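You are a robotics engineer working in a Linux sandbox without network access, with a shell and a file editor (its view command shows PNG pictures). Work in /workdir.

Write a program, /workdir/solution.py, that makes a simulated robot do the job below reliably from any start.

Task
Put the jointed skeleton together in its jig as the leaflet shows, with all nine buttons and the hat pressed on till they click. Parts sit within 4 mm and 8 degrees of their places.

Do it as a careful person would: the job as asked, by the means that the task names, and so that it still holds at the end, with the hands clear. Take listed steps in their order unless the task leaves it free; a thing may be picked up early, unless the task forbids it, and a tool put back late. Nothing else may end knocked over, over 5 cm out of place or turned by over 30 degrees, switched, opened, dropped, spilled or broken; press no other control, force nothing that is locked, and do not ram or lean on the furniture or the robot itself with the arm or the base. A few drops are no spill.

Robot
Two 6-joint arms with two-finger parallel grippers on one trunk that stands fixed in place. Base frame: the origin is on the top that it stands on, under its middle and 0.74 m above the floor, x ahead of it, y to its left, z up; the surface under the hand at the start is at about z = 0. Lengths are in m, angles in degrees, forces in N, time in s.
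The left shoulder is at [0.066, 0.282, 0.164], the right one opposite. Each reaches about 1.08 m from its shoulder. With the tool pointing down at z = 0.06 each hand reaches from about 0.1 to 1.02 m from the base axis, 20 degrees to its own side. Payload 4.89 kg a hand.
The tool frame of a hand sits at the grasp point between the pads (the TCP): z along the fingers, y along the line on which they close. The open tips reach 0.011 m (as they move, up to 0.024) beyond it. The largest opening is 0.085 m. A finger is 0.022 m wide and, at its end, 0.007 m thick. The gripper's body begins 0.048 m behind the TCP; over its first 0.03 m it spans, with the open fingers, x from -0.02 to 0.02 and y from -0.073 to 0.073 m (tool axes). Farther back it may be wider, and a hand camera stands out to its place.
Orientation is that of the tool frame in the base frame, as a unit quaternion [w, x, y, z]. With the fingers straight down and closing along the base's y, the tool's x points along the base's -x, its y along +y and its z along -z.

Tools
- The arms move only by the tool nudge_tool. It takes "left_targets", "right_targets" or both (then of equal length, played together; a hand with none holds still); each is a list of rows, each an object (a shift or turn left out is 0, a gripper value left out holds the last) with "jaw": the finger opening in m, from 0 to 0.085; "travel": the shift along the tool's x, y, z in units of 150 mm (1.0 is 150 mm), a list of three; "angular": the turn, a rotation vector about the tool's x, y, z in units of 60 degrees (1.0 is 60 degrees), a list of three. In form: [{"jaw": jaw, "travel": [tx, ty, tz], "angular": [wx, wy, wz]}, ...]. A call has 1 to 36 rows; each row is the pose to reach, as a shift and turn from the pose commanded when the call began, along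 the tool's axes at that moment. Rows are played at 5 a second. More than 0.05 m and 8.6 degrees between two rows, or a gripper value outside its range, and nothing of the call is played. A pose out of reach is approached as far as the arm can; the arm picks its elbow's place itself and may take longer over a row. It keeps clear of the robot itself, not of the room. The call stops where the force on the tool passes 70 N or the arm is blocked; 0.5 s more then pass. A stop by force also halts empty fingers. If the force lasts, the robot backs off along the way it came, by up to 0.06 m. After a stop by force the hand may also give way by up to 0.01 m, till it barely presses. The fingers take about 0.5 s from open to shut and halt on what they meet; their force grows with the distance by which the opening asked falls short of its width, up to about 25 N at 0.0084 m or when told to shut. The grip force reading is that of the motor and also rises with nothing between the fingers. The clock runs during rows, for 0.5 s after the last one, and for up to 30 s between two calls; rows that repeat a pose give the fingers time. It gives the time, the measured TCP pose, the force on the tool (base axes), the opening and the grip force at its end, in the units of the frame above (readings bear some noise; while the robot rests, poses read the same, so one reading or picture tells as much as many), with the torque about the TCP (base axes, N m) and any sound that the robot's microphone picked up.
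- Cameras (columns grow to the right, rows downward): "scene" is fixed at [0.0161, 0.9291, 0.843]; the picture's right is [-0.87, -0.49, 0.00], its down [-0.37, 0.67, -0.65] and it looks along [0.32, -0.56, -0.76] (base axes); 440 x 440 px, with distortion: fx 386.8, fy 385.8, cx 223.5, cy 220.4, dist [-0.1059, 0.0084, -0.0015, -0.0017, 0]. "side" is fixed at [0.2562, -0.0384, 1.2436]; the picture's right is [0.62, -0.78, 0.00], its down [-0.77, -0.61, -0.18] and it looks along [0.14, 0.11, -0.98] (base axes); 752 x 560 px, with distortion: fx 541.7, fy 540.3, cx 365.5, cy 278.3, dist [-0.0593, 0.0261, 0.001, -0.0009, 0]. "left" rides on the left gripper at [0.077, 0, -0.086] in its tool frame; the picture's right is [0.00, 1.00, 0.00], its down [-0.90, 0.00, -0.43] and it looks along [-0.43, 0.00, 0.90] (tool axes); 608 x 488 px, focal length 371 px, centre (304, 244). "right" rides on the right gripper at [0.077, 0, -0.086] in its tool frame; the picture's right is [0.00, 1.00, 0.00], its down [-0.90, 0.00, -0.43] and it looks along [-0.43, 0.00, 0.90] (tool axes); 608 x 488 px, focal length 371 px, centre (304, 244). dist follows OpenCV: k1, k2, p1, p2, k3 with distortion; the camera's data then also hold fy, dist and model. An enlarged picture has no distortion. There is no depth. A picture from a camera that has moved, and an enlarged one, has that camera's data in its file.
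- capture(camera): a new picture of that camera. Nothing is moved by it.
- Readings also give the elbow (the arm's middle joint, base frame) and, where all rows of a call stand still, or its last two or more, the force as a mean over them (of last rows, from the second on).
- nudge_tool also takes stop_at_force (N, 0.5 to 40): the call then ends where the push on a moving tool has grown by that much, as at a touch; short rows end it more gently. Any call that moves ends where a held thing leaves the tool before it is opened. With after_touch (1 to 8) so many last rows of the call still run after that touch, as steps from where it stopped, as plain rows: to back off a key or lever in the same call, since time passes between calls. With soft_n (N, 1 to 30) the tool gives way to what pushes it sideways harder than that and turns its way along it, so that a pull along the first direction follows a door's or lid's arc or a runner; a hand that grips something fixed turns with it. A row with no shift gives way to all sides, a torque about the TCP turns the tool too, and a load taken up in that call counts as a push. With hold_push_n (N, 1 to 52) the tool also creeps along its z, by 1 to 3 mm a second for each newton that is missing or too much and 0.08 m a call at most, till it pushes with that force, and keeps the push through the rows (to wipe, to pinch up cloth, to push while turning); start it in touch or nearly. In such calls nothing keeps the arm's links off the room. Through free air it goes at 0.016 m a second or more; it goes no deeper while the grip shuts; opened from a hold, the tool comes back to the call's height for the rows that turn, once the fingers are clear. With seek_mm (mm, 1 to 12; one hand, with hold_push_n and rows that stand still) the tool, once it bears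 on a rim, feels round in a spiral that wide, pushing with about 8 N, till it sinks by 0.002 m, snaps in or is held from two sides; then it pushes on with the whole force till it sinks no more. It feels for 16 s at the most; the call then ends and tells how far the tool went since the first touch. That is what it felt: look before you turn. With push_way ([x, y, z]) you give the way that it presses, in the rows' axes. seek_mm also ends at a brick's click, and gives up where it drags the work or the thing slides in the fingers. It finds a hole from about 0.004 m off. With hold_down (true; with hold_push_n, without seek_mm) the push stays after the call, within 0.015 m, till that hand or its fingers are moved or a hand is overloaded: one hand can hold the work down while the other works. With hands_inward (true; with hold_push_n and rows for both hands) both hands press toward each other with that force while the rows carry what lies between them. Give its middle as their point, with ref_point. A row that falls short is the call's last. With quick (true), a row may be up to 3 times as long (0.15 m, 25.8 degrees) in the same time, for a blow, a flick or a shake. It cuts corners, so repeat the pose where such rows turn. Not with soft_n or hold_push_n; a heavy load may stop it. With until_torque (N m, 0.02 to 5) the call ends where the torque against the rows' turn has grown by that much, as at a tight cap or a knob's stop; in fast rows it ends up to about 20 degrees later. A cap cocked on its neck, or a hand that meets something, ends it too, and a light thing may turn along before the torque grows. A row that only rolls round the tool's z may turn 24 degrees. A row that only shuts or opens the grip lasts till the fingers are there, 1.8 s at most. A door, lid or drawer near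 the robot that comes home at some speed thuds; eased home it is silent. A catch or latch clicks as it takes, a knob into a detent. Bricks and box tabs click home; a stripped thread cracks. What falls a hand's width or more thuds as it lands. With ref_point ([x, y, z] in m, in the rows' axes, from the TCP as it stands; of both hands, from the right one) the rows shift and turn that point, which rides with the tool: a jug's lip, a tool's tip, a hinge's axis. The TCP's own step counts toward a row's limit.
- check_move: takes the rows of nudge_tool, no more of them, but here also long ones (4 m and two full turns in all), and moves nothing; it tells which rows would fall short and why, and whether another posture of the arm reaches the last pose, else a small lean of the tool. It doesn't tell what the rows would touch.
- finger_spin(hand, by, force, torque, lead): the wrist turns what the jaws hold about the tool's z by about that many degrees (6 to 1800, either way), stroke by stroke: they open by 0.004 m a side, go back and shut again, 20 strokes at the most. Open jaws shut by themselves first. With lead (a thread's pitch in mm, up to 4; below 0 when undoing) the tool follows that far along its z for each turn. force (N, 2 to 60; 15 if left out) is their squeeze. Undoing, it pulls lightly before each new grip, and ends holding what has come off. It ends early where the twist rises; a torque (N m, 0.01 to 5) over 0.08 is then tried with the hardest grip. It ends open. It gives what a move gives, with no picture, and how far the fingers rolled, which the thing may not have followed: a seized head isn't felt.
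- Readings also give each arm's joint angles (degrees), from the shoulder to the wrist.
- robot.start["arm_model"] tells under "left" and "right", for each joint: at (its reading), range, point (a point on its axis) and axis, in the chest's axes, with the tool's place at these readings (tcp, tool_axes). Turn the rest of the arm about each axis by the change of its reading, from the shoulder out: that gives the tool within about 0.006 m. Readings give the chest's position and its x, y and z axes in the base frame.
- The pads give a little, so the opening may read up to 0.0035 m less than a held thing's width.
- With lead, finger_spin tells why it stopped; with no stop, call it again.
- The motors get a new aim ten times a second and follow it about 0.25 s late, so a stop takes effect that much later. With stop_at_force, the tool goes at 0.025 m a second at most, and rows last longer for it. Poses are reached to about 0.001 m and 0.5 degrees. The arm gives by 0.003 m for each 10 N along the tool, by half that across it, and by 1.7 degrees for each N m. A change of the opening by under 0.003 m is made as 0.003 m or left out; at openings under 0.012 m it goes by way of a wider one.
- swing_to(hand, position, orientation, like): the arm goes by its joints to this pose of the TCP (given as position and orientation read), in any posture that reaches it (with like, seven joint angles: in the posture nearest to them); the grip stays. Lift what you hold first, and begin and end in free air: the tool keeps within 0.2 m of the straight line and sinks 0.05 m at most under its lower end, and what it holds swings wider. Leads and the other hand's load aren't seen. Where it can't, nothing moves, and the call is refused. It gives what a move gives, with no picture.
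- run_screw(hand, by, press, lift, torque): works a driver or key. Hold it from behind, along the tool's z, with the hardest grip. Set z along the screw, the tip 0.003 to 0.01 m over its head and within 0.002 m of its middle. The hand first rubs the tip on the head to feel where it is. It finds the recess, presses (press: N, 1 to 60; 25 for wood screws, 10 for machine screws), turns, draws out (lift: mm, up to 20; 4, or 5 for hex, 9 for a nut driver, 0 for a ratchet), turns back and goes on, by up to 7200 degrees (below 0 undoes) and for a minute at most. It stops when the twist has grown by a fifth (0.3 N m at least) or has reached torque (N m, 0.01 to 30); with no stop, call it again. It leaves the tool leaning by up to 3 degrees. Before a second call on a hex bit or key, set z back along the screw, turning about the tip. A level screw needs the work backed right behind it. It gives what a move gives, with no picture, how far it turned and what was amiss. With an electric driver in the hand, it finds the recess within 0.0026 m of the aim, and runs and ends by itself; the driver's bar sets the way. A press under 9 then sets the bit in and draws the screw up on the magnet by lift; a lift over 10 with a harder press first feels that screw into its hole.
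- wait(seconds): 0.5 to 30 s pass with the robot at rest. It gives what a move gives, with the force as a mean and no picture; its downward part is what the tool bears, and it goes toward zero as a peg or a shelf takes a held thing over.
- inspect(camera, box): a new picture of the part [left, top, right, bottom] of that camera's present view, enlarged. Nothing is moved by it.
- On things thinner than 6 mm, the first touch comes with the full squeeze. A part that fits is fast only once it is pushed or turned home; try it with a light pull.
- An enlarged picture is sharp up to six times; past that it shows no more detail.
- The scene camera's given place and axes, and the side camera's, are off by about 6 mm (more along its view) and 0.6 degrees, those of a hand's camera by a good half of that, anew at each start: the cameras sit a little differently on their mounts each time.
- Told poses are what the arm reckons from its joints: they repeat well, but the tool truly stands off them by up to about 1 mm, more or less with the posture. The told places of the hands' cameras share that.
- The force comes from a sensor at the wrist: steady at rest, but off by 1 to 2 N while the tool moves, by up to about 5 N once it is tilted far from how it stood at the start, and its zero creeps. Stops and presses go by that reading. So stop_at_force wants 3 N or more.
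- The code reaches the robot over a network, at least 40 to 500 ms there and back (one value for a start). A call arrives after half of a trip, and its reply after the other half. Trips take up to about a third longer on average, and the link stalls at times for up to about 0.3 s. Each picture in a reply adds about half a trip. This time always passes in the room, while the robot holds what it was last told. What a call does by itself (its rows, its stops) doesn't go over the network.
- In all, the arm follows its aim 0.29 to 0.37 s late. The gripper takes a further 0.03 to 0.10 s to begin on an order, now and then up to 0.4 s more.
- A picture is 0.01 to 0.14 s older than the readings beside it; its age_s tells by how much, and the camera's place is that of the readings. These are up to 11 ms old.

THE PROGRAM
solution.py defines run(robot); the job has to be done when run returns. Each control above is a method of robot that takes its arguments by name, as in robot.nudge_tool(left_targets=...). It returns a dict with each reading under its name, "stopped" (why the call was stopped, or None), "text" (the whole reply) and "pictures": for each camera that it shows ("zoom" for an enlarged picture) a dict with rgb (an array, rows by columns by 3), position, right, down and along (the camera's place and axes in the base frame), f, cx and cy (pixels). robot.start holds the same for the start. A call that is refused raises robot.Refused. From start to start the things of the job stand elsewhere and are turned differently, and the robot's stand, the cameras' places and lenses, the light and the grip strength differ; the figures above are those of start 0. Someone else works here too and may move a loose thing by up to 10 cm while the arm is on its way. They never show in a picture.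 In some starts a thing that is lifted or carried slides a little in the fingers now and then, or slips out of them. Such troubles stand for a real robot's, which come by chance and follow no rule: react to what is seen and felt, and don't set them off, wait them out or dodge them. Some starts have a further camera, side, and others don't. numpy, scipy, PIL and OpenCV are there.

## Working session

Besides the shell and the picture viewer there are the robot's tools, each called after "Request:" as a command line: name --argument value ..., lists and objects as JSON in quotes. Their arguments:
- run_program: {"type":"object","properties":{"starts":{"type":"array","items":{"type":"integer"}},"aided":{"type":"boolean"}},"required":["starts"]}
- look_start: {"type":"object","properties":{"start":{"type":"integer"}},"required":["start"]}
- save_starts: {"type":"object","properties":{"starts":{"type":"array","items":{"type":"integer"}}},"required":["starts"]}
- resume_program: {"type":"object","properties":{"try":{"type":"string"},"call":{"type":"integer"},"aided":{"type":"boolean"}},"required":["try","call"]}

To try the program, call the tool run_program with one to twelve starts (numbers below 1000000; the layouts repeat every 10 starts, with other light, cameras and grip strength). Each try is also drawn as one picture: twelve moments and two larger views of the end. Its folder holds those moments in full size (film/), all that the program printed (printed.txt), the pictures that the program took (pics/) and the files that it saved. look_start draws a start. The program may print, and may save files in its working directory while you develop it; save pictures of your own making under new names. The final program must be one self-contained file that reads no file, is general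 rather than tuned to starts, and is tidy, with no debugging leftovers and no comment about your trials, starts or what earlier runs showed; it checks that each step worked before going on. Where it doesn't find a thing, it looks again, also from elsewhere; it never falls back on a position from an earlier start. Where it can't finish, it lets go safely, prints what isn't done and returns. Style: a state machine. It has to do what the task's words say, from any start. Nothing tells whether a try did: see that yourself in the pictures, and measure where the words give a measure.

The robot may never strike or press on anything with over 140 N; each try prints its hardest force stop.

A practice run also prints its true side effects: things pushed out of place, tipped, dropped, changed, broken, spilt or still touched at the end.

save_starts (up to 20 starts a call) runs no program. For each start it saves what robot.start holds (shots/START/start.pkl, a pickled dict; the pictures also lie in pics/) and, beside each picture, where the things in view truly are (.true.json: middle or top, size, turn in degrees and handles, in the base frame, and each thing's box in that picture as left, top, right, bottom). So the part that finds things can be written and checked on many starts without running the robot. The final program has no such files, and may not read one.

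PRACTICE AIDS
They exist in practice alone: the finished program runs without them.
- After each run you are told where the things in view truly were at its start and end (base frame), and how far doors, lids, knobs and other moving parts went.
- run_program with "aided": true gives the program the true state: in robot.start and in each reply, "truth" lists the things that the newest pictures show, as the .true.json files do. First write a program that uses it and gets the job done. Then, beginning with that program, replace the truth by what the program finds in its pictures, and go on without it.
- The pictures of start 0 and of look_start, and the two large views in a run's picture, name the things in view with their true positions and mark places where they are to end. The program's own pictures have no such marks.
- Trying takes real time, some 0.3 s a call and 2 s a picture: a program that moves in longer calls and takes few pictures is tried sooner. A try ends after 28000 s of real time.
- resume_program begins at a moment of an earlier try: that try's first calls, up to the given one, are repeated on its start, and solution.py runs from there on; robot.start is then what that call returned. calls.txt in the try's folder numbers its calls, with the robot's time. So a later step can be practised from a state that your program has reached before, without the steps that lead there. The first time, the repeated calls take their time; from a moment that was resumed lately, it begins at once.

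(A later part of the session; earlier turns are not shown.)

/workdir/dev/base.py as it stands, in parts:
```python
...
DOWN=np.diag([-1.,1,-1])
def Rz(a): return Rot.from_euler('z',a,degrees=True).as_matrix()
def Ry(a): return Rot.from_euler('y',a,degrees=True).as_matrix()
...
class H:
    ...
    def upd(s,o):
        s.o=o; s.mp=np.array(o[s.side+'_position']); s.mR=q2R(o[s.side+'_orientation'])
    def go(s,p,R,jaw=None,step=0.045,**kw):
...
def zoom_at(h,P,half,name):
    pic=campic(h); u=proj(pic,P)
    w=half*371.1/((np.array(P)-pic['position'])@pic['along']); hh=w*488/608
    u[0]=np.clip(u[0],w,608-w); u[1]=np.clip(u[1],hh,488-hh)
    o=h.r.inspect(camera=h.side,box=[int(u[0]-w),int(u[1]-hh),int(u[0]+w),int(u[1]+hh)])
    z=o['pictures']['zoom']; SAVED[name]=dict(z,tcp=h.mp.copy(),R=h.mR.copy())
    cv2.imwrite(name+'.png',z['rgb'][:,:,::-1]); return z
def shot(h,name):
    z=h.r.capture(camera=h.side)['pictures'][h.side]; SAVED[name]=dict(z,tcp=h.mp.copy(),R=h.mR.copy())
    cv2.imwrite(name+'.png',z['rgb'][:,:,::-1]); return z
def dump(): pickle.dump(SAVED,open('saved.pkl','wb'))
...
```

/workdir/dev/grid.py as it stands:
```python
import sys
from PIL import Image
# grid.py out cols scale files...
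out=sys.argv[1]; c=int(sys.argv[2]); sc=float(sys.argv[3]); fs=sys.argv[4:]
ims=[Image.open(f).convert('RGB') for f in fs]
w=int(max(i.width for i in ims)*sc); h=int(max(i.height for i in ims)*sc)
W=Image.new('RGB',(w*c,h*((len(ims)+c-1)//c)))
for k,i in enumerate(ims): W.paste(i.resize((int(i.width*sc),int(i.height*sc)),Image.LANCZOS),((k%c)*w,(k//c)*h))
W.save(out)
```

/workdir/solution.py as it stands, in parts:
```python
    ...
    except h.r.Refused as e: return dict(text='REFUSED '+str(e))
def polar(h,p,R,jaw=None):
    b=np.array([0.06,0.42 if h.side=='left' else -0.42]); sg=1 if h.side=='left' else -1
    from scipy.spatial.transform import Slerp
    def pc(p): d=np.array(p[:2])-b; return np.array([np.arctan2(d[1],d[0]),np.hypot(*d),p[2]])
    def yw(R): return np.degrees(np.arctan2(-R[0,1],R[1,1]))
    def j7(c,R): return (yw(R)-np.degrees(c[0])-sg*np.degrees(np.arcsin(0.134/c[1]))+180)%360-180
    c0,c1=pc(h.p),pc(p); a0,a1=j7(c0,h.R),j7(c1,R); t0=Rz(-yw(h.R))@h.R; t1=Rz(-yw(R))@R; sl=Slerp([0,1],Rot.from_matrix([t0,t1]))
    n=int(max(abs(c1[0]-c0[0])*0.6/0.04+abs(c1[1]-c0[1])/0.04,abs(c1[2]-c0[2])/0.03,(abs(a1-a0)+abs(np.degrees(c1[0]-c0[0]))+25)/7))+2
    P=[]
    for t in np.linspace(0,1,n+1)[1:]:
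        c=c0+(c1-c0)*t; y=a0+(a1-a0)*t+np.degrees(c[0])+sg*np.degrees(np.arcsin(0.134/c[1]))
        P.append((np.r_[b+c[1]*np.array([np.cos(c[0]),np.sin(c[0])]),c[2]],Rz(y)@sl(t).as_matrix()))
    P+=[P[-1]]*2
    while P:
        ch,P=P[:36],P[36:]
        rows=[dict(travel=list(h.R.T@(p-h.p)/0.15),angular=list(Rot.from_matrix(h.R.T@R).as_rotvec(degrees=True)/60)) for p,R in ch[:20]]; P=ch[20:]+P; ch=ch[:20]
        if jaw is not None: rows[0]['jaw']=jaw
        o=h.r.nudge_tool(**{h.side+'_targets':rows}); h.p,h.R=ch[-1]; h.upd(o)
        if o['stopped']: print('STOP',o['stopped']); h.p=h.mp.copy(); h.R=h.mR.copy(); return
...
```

Request:
run_program --starts '[10,41,22,3,34,25,6,27,28,9]'

```text
start 10: the program ran to its end; ended at 111 s after 41 calls; force stops 0; side effects: none; picture: runs/009_start10/film.png
truly, at the start (base frame, m): rib cage middle [0.269, 0.396, 0.011], turned -6.0 degrees; forearm bone middle [0.138, 0.618, 0.011], turned 120.0 degrees; shin bone middle [0.584, 0.629, 0.011], turned -100.0 degrees; forearm bone middle [0.328, -0.19, 0.011], turned 125.0 degrees; shin bone middle [0.445, -0.187, 0.011], turned -165.0 degrees; skull middle [0.105, -0.23, 0.007], turned -104.0 degrees; upper arm bone middle [0.34, 0.672, 0.004], turned 147.0 degrees; thigh bone middle [0.605, 0.53, 0.004], turned 122.0 degrees; upper arm bone middle [0.666, -0.343, 0.004], turned 1.0 degrees; thigh bone middle [0.639, -0.139, 0.004], turned -11.0 degrees; orange button middle [0.39, 0.371, 0.006], turned 164.0 degrees; orange button middle [0.427, 0.415, 0.006], turned 71.0 degrees; orange button middle [0.592, 0.46, 0.006], turned 11.0 degrees; orange button middle [0.449, 0.513, 0.006], turned -9.0 degrees; orange button middle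 [0.472, -0.414, 0.006], turned -11.0 degrees; orange button middle [0.272, -0.347, 0.006], turned -72.0 degrees
truly, at the end (base frame, m): rib cage middle [0.269, 0.396, 0.011], turned -6.0 degrees; forearm bone middle [0.138, 0.618, 0.011], turned 120.0 degrees; shin bone middle [0.584, 0.629, 0.011], turned -100.0 degrees; forearm bone middle [0.328, -0.19, 0.011], turned 125.0 degrees; shin bone middle [0.445, -0.187, 0.011], turned -165.0 degrees; skull middle [0.105, -0.23, 0.007], turned -104.0 degrees; upper arm bone middle [0.34, 0.672, 0.004], turned 147.0 degrees; thigh bone middle [0.605, 0.53, 0.004], turned 122.0 degrees; upper arm bone middle [0.666, -0.343, 0.004], turned 1.0 degrees; thigh bone middle [0.639, -0.139, 0.004], turned -11.0 degrees; orange button middle [0.39, 0.371, 0.006], turned 164.0 degrees; orange button middle [0.427, 0.415, 0.006], turned 71.0 degrees; orange button middle [0.592, 0.46, 0.006], turned 11.0 degrees; orange button middle [0.449, 0.513, 0.006], turned -9.0 degrees; orange button middle [0.472, -0.414, 0.006], turned -11.0 degrees; orange button middle [0.272, -0.347, 0.006], turned -72.0 degrees

start 41: the program ran to its end; ended at 111 s after 41 calls; force stops 0; side effects: none; picture: runs/009_start41/film.png
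truly, at the start (base frame, m): rib cage middle [0.194, 0.204, 0.011], turned 55.0 degrees; forearm bone middle [0.199, 0.431, 0.011], turned 47.0 degrees; shin bone middle [0.277, 0.343, 0.011], turned -81.0 degrees; forearm bone middle [0.307, -0.435, 0.011], turned 142.0 degrees; shin bone middle [0.62, -0.597, 0.011], turned -66.0 degrees; skull middle [0.498, -0.711, 0.007], turned -130.0 degrees; upper arm bone middle [0.403, 0.339, 0.004], turned 65.0 degrees; thigh bone middle [0.378, 0.214, 0.004], turned -137.0 degrees; upper arm bone middle [0.298, -0.715, 0.004], turned -65.0 degrees; thigh bone middle [0.57, -0.491, 0.004], turned -37.0 degrees; orange button middle [0.665, 0.193, 0.006], turned -120.0 degrees; orange button middle [0.459, 0.154, 0.006], turned 43.0 degrees; orange button middle [0.297, 0.422, 0.006], turned -138.0 degrees; orange button middle [0.451, 0.193, 0.006], turned -168.0 degrees; orange button middle [0.427, -0.465, 0.006], turned -142.0 degrees; orange button middle [0.146, -0.484, 0.006], turned 142.0 degrees
truly, at the end (base frame, m): rib cage middle [0.194, 0.204, 0.011], turned 55.0 degrees; forearm bone middle [0.199, 0.431, 0.011], turned 47.0 degrees; shin bone middle [0.277, 0.343, 0.011], turned -81.0 degrees; forearm bone middle [0.307, -0.435, 0.011], turned 142.0 degrees; shin bone middle [0.62, -0.597, 0.011], turned -66.0 degrees; skull middle [0.498, -0.711, 0.007], turned -130.0 degrees; upper arm bone middle [0.403, 0.339, 0.004], turned 65.0 degrees; thigh bone middle [0.378, 0.214, 0.004], turned -137.0 degrees; upper arm bone middle [0.298, -0.715, 0.004], turned -65.0 degrees; thigh bone middle [0.57, -0.491, 0.004], turned -37.0 degrees; orange button middle [0.665, 0.193, 0.006], turned -120.0 degrees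; orange button middle [0.459, 0.154, 0.006], turned 43.0 degrees; orange button middle [0.297, 0.422, 0.006], turned -138.0 degrees; orange button middle [0.451, 0.193, 0.006], turned -168.0 degrees; orange button middle [0.427, -0.465, 0.006], turned -142.0 degrees; orange button middle [0.146, -0.484, 0.006], turned 142.0 degrees

start 22: the program ran to its end; ended at 127 s after 41 calls; force stops 0; side effects: none; picture: runs/009_start22/film.png
truly, at the start (base frame, m): rib cage middle [0.238, 0.418, 0.011], turned 112.0 degrees; forearm bone middle [0.565, 0.362, 0.011], turned 147.0 degrees; shin bone middle [0.486, 0.533, 0.011], turned -122.0 degrees; forearm bone middle [0.599, -0.44, 0.011], turned -6.0 degrees; shin bone middle [0.248, -0.247, 0.011], turned 83.0 degrees; skull middle [0.168, -0.099, 0.007], turned 138.0 degrees; upper arm bone middle [0.232, 0.629, 0.004], turned -158.0 degrees; thigh bone middle [0.45, 0.403, 0.004], turned 143.0 degrees; upper arm bone middle [0.502, -0.045, 0.004], turned 173.0 degrees; thigh bone middle [0.59, -0.349, 0.004], turned 99.0 degrees; orange button middle [0.6, 0.452, 0.006], turned 163.0 degrees; orange button middle [0.355, 0.601, 0.006], turned -14.0 degrees; orange button middle [0.353, 0.538, 0.006], turned -155.0 degrees; orange button middle [0.367, 0.398, 0.006], turned 118.0 degrees; orange button middle [0.475, -0.293, 0.006], turned -151.0 degrees; orange button middle [0.238, -0.299, 0.006], turned 10.0 degrees
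truly, at the end (base frame, m): rib cage middle [0.238, 0.418, 0.011], turned 112.0 degrees; forearm bone middle [0.565, 0.362, 0.011], turned 147.0 degrees; shin bone middle [0.486, 0.533, 0.011], turned -122.0 degrees; forearm bone middle [0.599, -0.44, 0.011], turned -6.0 degrees; shin bone middle [0.248, -0.247, 0.011], turned 83.0 degrees; skull middle [0.168, -0.099, 0.007], turned 138.0 degrees; upper arm bone middle [0.232, 0.629, 0.004], turned -158.0 degrees; thigh bone middle [0.45, 0.403, 0.004], turned 143.0 degrees; upper arm bone middle [0.502, -0.045, 0.004], turned 173.0 degrees; thigh bone middle [0.59, -0.349, 0.004], turned 99.0 degrees; orange button middle [0.6, 0.452, 0.006], turned 163.0 degrees; orange button middle [0.355, 0.601, 0.006], turned -14.0 degrees; orange button middle [0.353, 0.538, 0.006], turned -155.0 degrees; orange button middle [0.367, 0.398, 0.006], turned 118.0 degrees; orange button middle [0.475, -0.293, 0.006], turned -151.0 degrees; orange button middle [0.238, -0.299, 0.006], turned 10.0 degrees

start 3: the program ran to its end; ended at 110 s after 41 calls; force stops 0; side effects: none; picture: runs/009_start3/film.png
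truly, at the start (base frame, m): rib cage middle [0.073, 0.272, 0.011], turned 73.0 degrees; forearm bone middle [0.392, 0.367, 0.011], turned 143.0 degrees; shin bone middle [0.216, 0.465, 0.011], turned -63.0 degrees; forearm bone middle [0.29, -0.264, 0.011], turned 1.0 degrees; shin bone middle [0.444, -0.493, 0.011], turned -138.0 degrees; skull middle [0.177, -0.249, 0.007], turned 158.0 degrees; upper arm bone middle [0.422, 0.566, 0.004], turned -81.0 degrees; thigh bone middle [0.615, 0.481, 0.004], turned 24.0 degrees; upper arm bone middle [0.464, -0.225, 0.004], turned -24.0 degrees; thigh bone middle [0.441, -0.384, 0.004], turned 108.0 degrees; orange button middle [0.487, 0.311, 0.006], turned -154.0 degrees; orange button middle [0.662, 0.301, 0.006], turned 15.0 degrees; orange button middle [0.474, 0.201, 0.006], turned -60.0 degrees; orange button middle [0.248, 0.385, 0.006], turned 131.0 degrees; orange button middle [0.439, 0.083, 0.006], turned 99.0 degrees; orange button middle [0.304, -0.188, 0.006], turned 149.0 degrees
truly, at the end (base frame, m): rib cage middle [0.073, 0.272, 0.011], turned 73.0 degrees; forearm bone middle [0.392, 0.367, 0.011], turned 143.0 degrees; shin bone middle [0.216, 0.465, 0.011], turned -63.0 degrees; forearm bone middle [0.29, -0.264, 0.011], turned 1.0 degrees; shin bone middle [0.444, -0.493, 0.011], turned -138.0 degrees; skull middle [0.177, -0.249, 0.007], turned 158.0 degrees; upper arm bone middle [0.422, 0.566, 0.004], turned -81.0 degrees; thigh bone middle [0.615, 0.481, 0.004], turned 24.0 degrees; upper arm bone middle [0.464, -0.225, 0.004], turned -24.0 degrees; thigh bone middle [0.441, -0.384, 0.004], turned 108.0 degrees; orange button middle [0.487, 0.311, 0.006], turned -154.0 degrees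; orange button middle [0.662, 0.301, 0.006], turned 15.0 degrees; orange button middle [0.474, 0.201, 0.006], turned -60.0 degrees; orange button middle [0.248, 0.385, 0.006], turned 131.0 degrees; orange button middle [0.439, 0.083, 0.006], turned 99.0 degrees; orange button middle [0.304, -0.188, 0.006], turned 149.0 degrees

start 34: the program ran to its end; ended at 111 s after 41 calls; force stops 0; side effects: none; picture: runs/009_start34/film.png
truly, at the start (base frame, m): rib cage middle [0.27, 0.407, 0.011], turned -108.0 degrees; forearm bone middle [0.39, 0.622, 0.011], turned 117.0 degrees; shin bone middle [0.243, 0.562, 0.011], turned -169.0 degrees; forearm bone middle [0.584, -0.156, 0.011], turned -64.0 degrees; shin bone middle [0.459, -0.314, 0.011], turned 162.0 degrees; skull middle [0.223, -0.248, 0.007], turned -120.0 degrees; upper arm bone middle [0.583, 0.436, 0.004], turned 152.0 degrees; thigh bone middle [0.453, 0.407, 0.004], turned -31.0 degrees; upper arm bone middle [0.158, -0.069, 0.004], turned -98.0 degrees; thigh bone middle [0.359, -0.181, 0.004], turned -66.0 degrees; orange button middle [0.514, 0.508, 0.006], turned -107.0 degrees; orange button middle [0.498, 0.171, 0.006], turned -143.0 degrees; orange button middle [0.421, 0.558, 0.006], turned 73.0 degrees; orange button middle [0.523, 0.351, 0.006], turned -175.0 degrees; orange button middle [0.519, -0.024, 0.006], turned 49.0 degrees; orange button middle [0.446, -0.163, 0.006], turned 49.0 degrees
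truly, at the end (base frame, m): rib cage middle [0.27, 0.407, 0.011], turned -108.0 degrees; forearm bone middle [0.39, 0.622, 0.011], turned 117.0 degrees; shin bone middle [0.243, 0.562, 0.011], turned -169.0 degrees; forearm bone middle [0.584, -0.156, 0.011], turned -64.0 degrees; shin bone middle [0.459, -0.314, 0.011], turned 162.0 degrees; skull middle [0.223, -0.248, 0.007], turned -120.0 degrees; upper arm bone middle [0.583, 0.436, 0.004], turned 152.0 degrees; thigh bone middle [0.453, 0.407, 0.004], turned -31.0 degrees; upper arm bone middle [0.158, -0.069, 0.004], turned -98.0 degrees; thigh bone middle [0.359, -0.181, 0.004], turned -66.0 degrees; orange button middle [0.514, 0.508, 0.006], turned -107.0 degrees; orange button middle [0.498, 0.171, 0.006], turned -143.0 degrees; orange button middle [0.421, 0.558, 0.006], turned 73.0 degrees; orange button middle [0.523, 0.351, 0.006], turned -175.0 degrees; orange button middle [0.519, -0.024, 0.006], turned 49.0 degrees; orange button middle [0.446, -0.163, 0.006], turned 49.0 degrees

start 25: the program ran to its end; ended at 118 s after 41 calls; force stops 0; side effects: none; picture: runs/009_start25/film.png
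truly, at the start (base frame, m): rib cage middle [0.242, 0.457, 0.011], turned 150.0 degrees; forearm bone middle [0.622, 0.404, 0.011], turned 45.0 degrees; shin bone middle [0.638, 0.582, 0.011], turned -173.0 degrees; forearm bone middle [0.094, -0.269, 0.011], turned -49.0 degrees; shin bone middle [0.299, -0.36, 0.011], turned -75.0 degrees; skull middle [0.295, -0.238, 0.007], turned -37.0 degrees; upper arm bone middle [0.178, 0.644, 0.004], turned 148.0 degrees; thigh bone middle [0.481, 0.535, 0.004], turned 152.0 degrees; upper arm bone middle [0.282, -0.444, 0.004], turned -55.0 degrees; thigh bone middle [0.464, -0.216, 0.004], turned 172.0 degrees; orange button middle [0.397, 0.485, 0.006], turned -23.0 degrees; orange button middle [0.356, 0.524, 0.006], turned -82.0 degrees; orange button middle [0.449, 0.68, 0.006], turned 119.0 degrees; orange button middle [0.533, -0.26, 0.006], turned -35.0 degrees; orange button middle [0.431, -0.342, 0.006], turned -168.0 degrees; orange button middle [0.648, -0.154, 0.006], turned -95.0 degrees
truly, at the end (base frame, m): rib cage middle [0.242, 0.457, 0.011], turned 150.0 degrees; forearm bone middle [0.622, 0.404, 0.011], turned 45.0 degrees; shin bone middle [0.638, 0.582, 0.011], turned -173.0 degrees; forearm bone middle [0.094, -0.269, 0.011], turned -49.0 degrees; shin bone middle [0.299, -0.36, 0.011], turned -75.0 degrees; skull middle [0.295, -0.238, 0.007], turned -37.0 degrees; upper arm bone middle [0.178, 0.644, 0.004], turned 148.0 degrees; thigh bone middle [0.481, 0.535, 0.004], turned 152.0 degrees; upper arm bone middle [0.282, -0.444, 0.004], turned -55.0 degrees; thigh bone middle [0.464, -0.216, 0.004], turned 172.0 degrees; orange button middle [0.397, 0.485, 0.006], turned -23.0 degrees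; orange button middle [0.356, 0.524, 0.006], turned -82.0 degrees; orange button middle [0.449, 0.68, 0.006], turned 119.0 degrees; orange button middle [0.498, 0.363, 0.006], turned -57.0 degrees; orange button middle [0.533, -0.26, 0.006], turned -35.0 degrees; orange button middle [0.431, -0.342, 0.006], turned -168.0 degrees

start 6: the program ran to its end; ended at 126 s after 41 calls; force stops 0; side effects: none; picture: runs/009_start6/film.png
truly, at the start (base frame, m): rib cage middle [0.216, 0.405, 0.011], turned 99.0 degrees; forearm bone middle [0.248, 0.626, 0.011], turned 161.0 degrees; shin bone middle [0.482, 0.48, 0.011], turned -81.0 degrees; forearm bone middle [0.292, -0.192, 0.011], turned -11.0 degrees; shin bone middle [0.504, -0.402, 0.011], turned 23.0 degrees; skull middle [0.568, -0.193, 0.007], turned -63.0 degrees; upper arm bone middle [0.489, 0.572, 0.004], turned 10.0 degrees; thigh bone middle [0.449, 0.382, 0.004], turned 27.0 degrees; upper arm bone middle [0.546, -0.273, 0.004], turned 77.0 degrees; thigh bone middle [0.404, -0.211, 0.004], turned 174.0 degrees; orange button middle [0.381, 0.382, 0.006], turned 44.0 degrees; orange button middle [0.541, 0.414, 0.006], turned -92.0 degrees; orange button middle [0.666, 0.496, 0.006], turned -164.0 degrees; orange button middle [0.613, 0.457, 0.006], turned 98.0 degrees; orange button middle [0.502, -0.323, 0.006], turned -140.0 degrees; orange button middle [0.365, -0.483, 0.006], turned 162.0 degrees
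truly, at the end (base frame, m): rib cage middle [0.216, 0.405, 0.011], turned 99.0 degrees; forearm bone middle [0.248, 0.626, 0.011], turned 161.0 degrees; shin bone middle [0.482, 0.48, 0.011], turned -81.0 degrees; forearm bone middle [0.292, -0.192, 0.011], turned -11.0 degrees; shin bone middle [0.504, -0.402, 0.011], turned 23.0 degrees; skull middle [0.568, -0.193, 0.007], turned -63.0 degrees; upper arm bone middle [0.489, 0.572, 0.004], turned 10.0 degrees; thigh bone middle [0.449, 0.382, 0.004], turned 27.0 degrees; upper arm bone middle [0.546, -0.273, 0.004], turned 77.0 degrees; thigh bone middle [0.404, -0.211, 0.004], turned 174.0 degrees; orange button middle [0.381, 0.382, 0.006], turned 44.0 degrees; orange button middle [0.541, 0.414, 0.006], turned -92.0 degrees; orange button middle [0.666, 0.496, 0.006], turned -164.0 degrees; orange button middle [0.613, 0.457, 0.006], turned 98.0 degrees; orange button middle [0.502, -0.323, 0.006], turned -140.0 degrees; orange button middle [0.365, -0.483, 0.006], turned 162.0 degrees

start 27: the program ran to its end; ended at 123 s after 41 calls; force stops 0; side effects: none; picture: runs/009_start27/film.png
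truly, at the start (base frame, m): rib cage middle [0.311, 0.555, 0.011], turned 42.0 degrees; forearm bone middle [0.434, 0.395, 0.011], turned -74.0 degrees; shin bone middle [0.62, 0.569, 0.011], turned -82.0 degrees; forearm bone middle [0.313, -0.232, 0.011], turned 1.0 degrees; shin bone middle [0.647, -0.24, 0.011], turned -162.0 degrees; skull middle [0.154, -0.053, 0.007], turned 100.0 degrees; upper arm bone middle [0.449, 0.502, 0.004], turned 160.0 degrees; thigh bone middle [0.527, 0.551, 0.004], turned -15.0 degrees; upper arm bone middle [0.334, -0.408, 0.004], turned 0.0 degrees; thigh bone middle [0.507, -0.318, 0.004], turned 142.0 degrees; orange button middle [0.51, 0.233, 0.006], turned -150.0 degrees; orange button middle [0.198, 0.389, 0.006], turned 3.0 degrees; orange button middle [0.683, 0.367, 0.006], turned 80.0 degrees; orange button middle [0.59, 0.484, 0.006], turned -131.0 degrees; orange button middle [0.521, -0.433, 0.006], turned 58.0 degrees; orange button middle [0.412, -0.292, 0.006], turned -170.0 degrees
truly, at the end (base frame, m): rib cage middle [0.311, 0.555, 0.011], turned 42.0 degrees; forearm bone middle [0.434, 0.395, 0.011], turned -74.0 degrees; shin bone middle [0.62, 0.569, 0.011], turned -82.0 degrees; forearm bone middle [0.313, -0.232, 0.011], turned 1.0 degrees; shin bone middle [0.647, -0.24, 0.011], turned -162.0 degrees; skull middle [0.154, -0.053, 0.007], turned 100.0 degrees; upper arm bone middle [0.449, 0.502, 0.004], turned 160.0 degrees; thigh bone middle [0.527, 0.551, 0.004], turned -15.0 degrees; upper arm bone middle [0.334, -0.408, 0.004], turned 0.0 degrees; thigh bone middle [0.507, -0.318, 0.004], turned 142.0 degrees; orange button middle [0.51, 0.233, 0.006], turned -150.0 degrees; orange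 button middle [0.198, 0.389, 0.006], turned 3.0 degrees; orange button middle [0.683, 0.367, 0.006], turned 80.0 degrees; orange button middle [0.59, 0.484, 0.006], turned -131.0 degrees; orange button middle [0.521, -0.433, 0.006], turned 58.0 degrees; orange button middle [0.412, -0.292, 0.006], turned -170.0 degrees

start 28: the program ran to its end; ended at 122 s after 41 calls; force stops 0; side effects: none; picture: runs/009_start28/film.png
truly, at the start (base frame, m): rib cage middle [0.362, 0.426, 0.011], turned -91.0 degrees; forearm bone middle [0.49, 0.635, 0.011], turned 93.0 degrees; shin bone middle [0.218, 0.523, 0.011], turned -50.0 degrees; forearm bone middle [0.118, -0.099, 0.011], turned -65.0 degrees; shin bone middle [0.276, -0.395, 0.011], turned 57.0 degrees; skull middle [0.447, -0.163, 0.007], turned -29.0 degrees; upper arm bone middle [0.645, 0.468, 0.004], turned 47.0 degrees; thigh bone middle [0.486, 0.342, 0.004], turned 13.0 degrees; upper arm bone middle [0.503, -0.297, 0.004], turned -67.0 degrees; thigh bone middle [0.612, -0.432, 0.004], turned -129.0 degrees; orange button middle [0.506, 0.196, 0.006], turned -67.0 degrees; orange button middle [0.163, 0.383, 0.006], turned 88.0 degrees; orange button middle [0.309, 0.554, 0.006], turned 3.0 degrees; orange button middle [0.517, 0.423, 0.006], turned 39.0 degrees; orange button middle [0.645, -0.319, 0.006], turned -82.0 degrees; orange button middle [0.516, 0.0, 0.006], turned -122.0 degrees
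truly, at the end (base frame, m): rib cage middle [0.362, 0.426, 0.011], turned -91.0 degrees; forearm bone middle [0.49, 0.635, 0.011], turned 93.0 degrees; shin bone middle [0.218, 0.523, 0.011], turned -50.0 degrees; forearm bone middle [0.118, -0.099, 0.011], turned -65.0 degrees; shin bone middle [0.276, -0.395, 0.011], turned 57.0 degrees; skull middle [0.447, -0.163, 0.007], turned -29.0 degrees; upper arm bone middle [0.645, 0.468, 0.004], turned 47.0 degrees; thigh bone middle [0.486, 0.342, 0.004], turned 13.0 degrees; upper arm bone middle [0.503, -0.297, 0.004], turned -67.0 degrees; thigh bone middle [0.612, -0.432, 0.004], turned -129.0 degrees; orange button middle [0.506, 0.196, 0.006], turned -67.0 degrees; orange button middle [0.163, 0.383, 0.006], turned 88.0 degrees; orange button middle [0.309, 0.554, 0.006], turned 3.0 degrees; orange button middle [0.517, 0.423, 0.006], turned 39.0 degrees; orange button middle [0.645, -0.319, 0.006], turned -82.0 degrees; orange button middle [0.516, 0.0, 0.006], turned -122.0 degrees

start 9: the program ran to its end; ended at 114 s after 40 calls; force stops 0; side effects: none; picture: runs/009_start9/film.png
truly, at the start (base frame, m): rib cage middle [0.272, 0.412, 0.011], turned -13.0 degrees; forearm bone middle [0.513, 0.17, 0.011], turned 17.0 degrees; shin bone middle [0.67, 0.352, 0.011], turned -157.0 degrees; forearm bone middle [0.599, -0.349, 0.011], turned -35.0 degrees; shin bone middle [0.654, -0.463, 0.011], turned -72.0 degrees; skull middle [0.392, -0.211, 0.007], turned -89.0 degrees; upper arm bone middle [0.581, 0.41, 0.004], turned 35.0 degrees; thigh bone middle [0.561, 0.327, 0.004], turned 87.0 degrees; upper arm bone middle [0.291, -0.284, 0.004], turned 162.0 degrees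; thigh bone middle [0.39, -0.367, 0.004], turned 97.0 degrees; orange button middle [0.49, 0.423, 0.006], turned -22.0 degrees; orange button middle [0.427, 0.34, 0.006], turned -67.0 degrees; orange button middle [0.612, 0.487, 0.006], turned 78.0 degrees; orange button middle [0.467, 0.481, 0.006], turned -135.0 degrees; orange button middle [0.174, -0.242, 0.006], turned 5.0 degrees; orange button middle [0.454, -0.297, 0.006], turned 4.0 degrees
truly, at the end (base frame, m): rib cage middle [0.272, 0.412, 0.011], turned -13.0 degrees; forearm bone middle [0.513, 0.17, 0.011], turned 17.0 degrees; shin bone middle [0.67, 0.352, 0.011], turned -157.0 degrees; forearm bone middle [0.599, -0.349, 0.011], turned -35.0 degrees; shin bone middle [0.654, -0.463, 0.011], turned -72.0 degrees; skull middle [0.392, -0.211, 0.007], turned -89.0 degrees; upper arm bone middle [0.581, 0.41, 0.004], turned 35.0 degrees; thigh bone middle [0.561, 0.327, 0.004], turned 87.0 degrees; upper arm bone middle [0.291, -0.284, 0.004], turned 162.0 degrees; thigh bone middle [0.39, -0.367, 0.004], turned 97.0 degrees; orange button middle [0.49, 0.423, 0.006], turned -22.0 degrees; orange button middle [0.427, 0.34, 0.006], turned -67.0 degrees; orange button middle [0.612, 0.487, 0.006], turned 78.0 degrees; orange button middle [0.467, 0.481, 0.006], turned -135.0 degrees; orange button middle [0.174, -0.242, 0.006], turned 5.0 degrees; orange button middle [0.454, -0.297, 0.006], turned 4.0 degrees
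```

```bash
cd /workdir/runs; python3 ../dev/grid.py /tmp/a.png 5 0.6 $(for s in 10 3 34 9; do for i in 0 1 2 3 4; do echo 009_start$s/left$i.png; done; done) $(for i in 0 1 2 3 4; do echo 009_start3/right$i.png; done)
```

```text
(no output)
```

View /tmp/a.png

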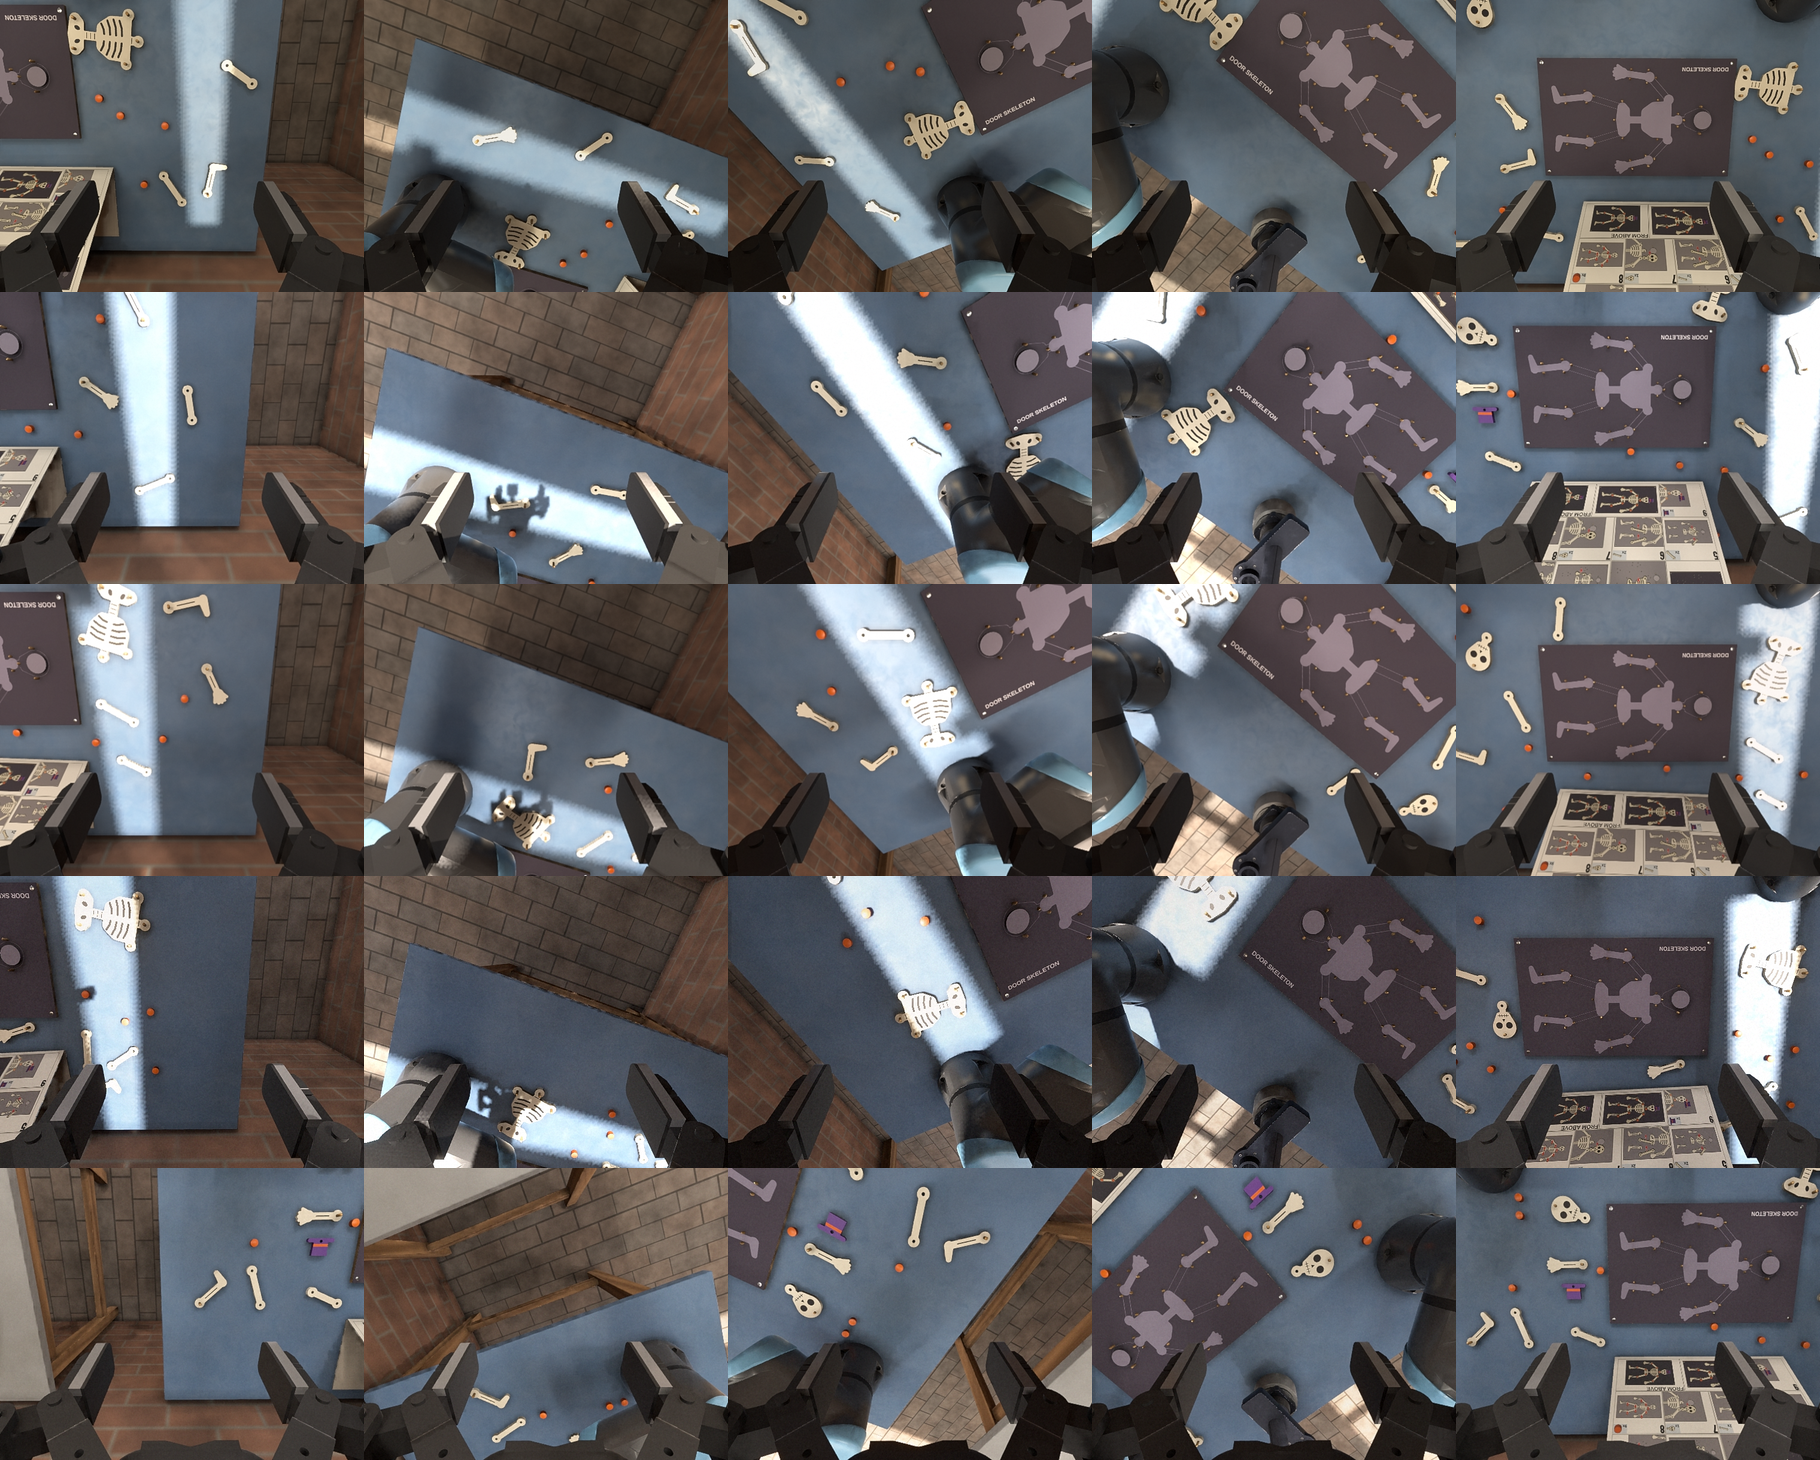

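```bash
cd /workdir; python3 - <<'EOF'
s=open('solution.py').read()
open('dev/polar.py','w').write(s[s.index('def polar'):s.index('def run')])
EOF
cat dev/base.py dev/polar.py > solution.py; cat >> solution.py <<'EOF'
def run(robot):
    L=H(robot,'left'); R=H(robot,'right')
    for h in (L,R): h.go([h.p[0],h.p[1],0.36],DOWN)
    for h,s in ((L,1),(R,-1)): polar(h,[0.42,0.55*s,0.4],DOWN)
    polar(L,[0.38,0.40,0.36],Rz(150)@DOWN); shot(L,'a0')
    zoom_at(L,[0.216,0.465,0.008],0.13,'a1'); zoom_at(L,[0.216,0.465,0.008],0.07,'a2'); zoom_at(L,[0.3,0.47,0.008],0.03,'a3')
    for i,z in enumerate((0.15,0.08)):
        polar(L,[0.615,0.481,z],Rz(24)@DOWN); shot(L,f'b{i}'); zoom_at(L,[0.615,0.481,0.008],0.065,f'c{i}')
    polar(L,[0.45,0.4,0.25],DOWN)
    c=np.array([0.29,0.04,0.008])
    for h,s in ((L,1),(R,-1)):
        for i,(yaw,z,tilt) in enumerate(((0,0.26,0),(0,0.12,0),(90,0.26,0),(90,0.12,0),(-90,0.26,0),(-90,0.12,0),(-180,0.26,0),(-180,0.12,0),(-90,0.2,20),(0,0.2,-15))):
            polar(h,[0.30,0.04,z],Rz(yaw*s)@Ry(tilt)@DOWN); h.upd(robot.wait(seconds=0.5)); shot(h,f'{h.side}{i}')
        polar(h,[0.42,0.55*s,0.3],DOWN)
    dump()
EOF
```

```text
(no output)
```

Request:
run_program --starts '[3]'

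```text
start 3: the program ran to its end; ended at 156 s after 87 calls; force stops 0; side effects: none; picture: runs/010_start3/film.png
truly, at the start (base frame, m): rib cage middle [0.073, 0.272, 0.011], turned 73.0 degrees; forearm bone middle [0.392, 0.367, 0.011], turned 143.0 degrees; shin bone middle [0.216, 0.465, 0.011], turned -63.0 degrees; forearm bone middle [0.29, -0.264, 0.011], turned 1.0 degrees; shin bone middle [0.444, -0.493, 0.011], turned -138.0 degrees; skull middle [0.177, -0.249, 0.007], turned 158.0 degrees; upper arm bone middle [0.422, 0.566, 0.004], turned -81.0 degrees; thigh bone middle [0.615, 0.481, 0.004], turned 24.0 degrees; upper arm bone middle [0.464, -0.225, 0.004], turned -24.0 degrees; thigh bone middle [0.441, -0.384, 0.004], turned 108.0 degrees; orange button middle [0.487, 0.311, 0.006], turned -154.0 degrees; orange button middle [0.662, 0.301, 0.006], turned 15.0 degrees; orange button middle [0.474, 0.201, 0.006], turned -60.0 degrees; orange button middle [0.248, 0.385, 0.006], turned 131.0 degrees; orange button middle [0.439, 0.083, 0.006], turned 99.0 degrees; orange button middle [0.304, -0.188, 0.006], turned 149.0 degrees
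truly, at the end (base frame, m): rib cage middle [0.073, 0.272, 0.011], turned 73.0 degrees; forearm bone middle [0.392, 0.367, 0.011], turned 143.0 degrees; shin bone middle [0.216, 0.465, 0.011], turned -63.0 degrees; forearm bone middle [0.29, -0.264, 0.011], turned 1.0 degrees; shin bone middle [0.444, -0.493, 0.011], turned -138.0 degrees; skull middle [0.177, -0.249, 0.007], turned 158.0 degrees; upper arm bone middle [0.422, 0.566, 0.004], turned -81.0 degrees; thigh bone middle [0.615, 0.481, 0.004], turned 24.0 degrees; upper arm bone middle [0.464, -0.225, 0.004], turned -24.0 degrees; thigh bone middle [0.441, -0.384, 0.004], turned 108.0 degrees; orange button middle [0.487, 0.311, 0.006], turned -154.0 degrees; orange button middle [0.662, 0.301, 0.006], turned 15.0 degrees; orange button middle [0.474, 0.201, 0.006], turned -60.0 degrees; orange button middle [0.248, 0.385, 0.006], turned 131.0 degrees; orange button middle [0.439, 0.083, 0.006], turned 99.0 degrees; orange button middle [0.304, -0.188, 0.006], turned 149.0 degrees
```

```bash
cd /workdir/runs/010_start3; cat printed.txt; python3 ../../dev/grid.py /tmp/a.png 4 0.75 a0.png a1.png a2.png a3.png b0.png c0.png b1.png c1.png left0.png left3.png left6.png right8.png
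```

```text
(no output)
```

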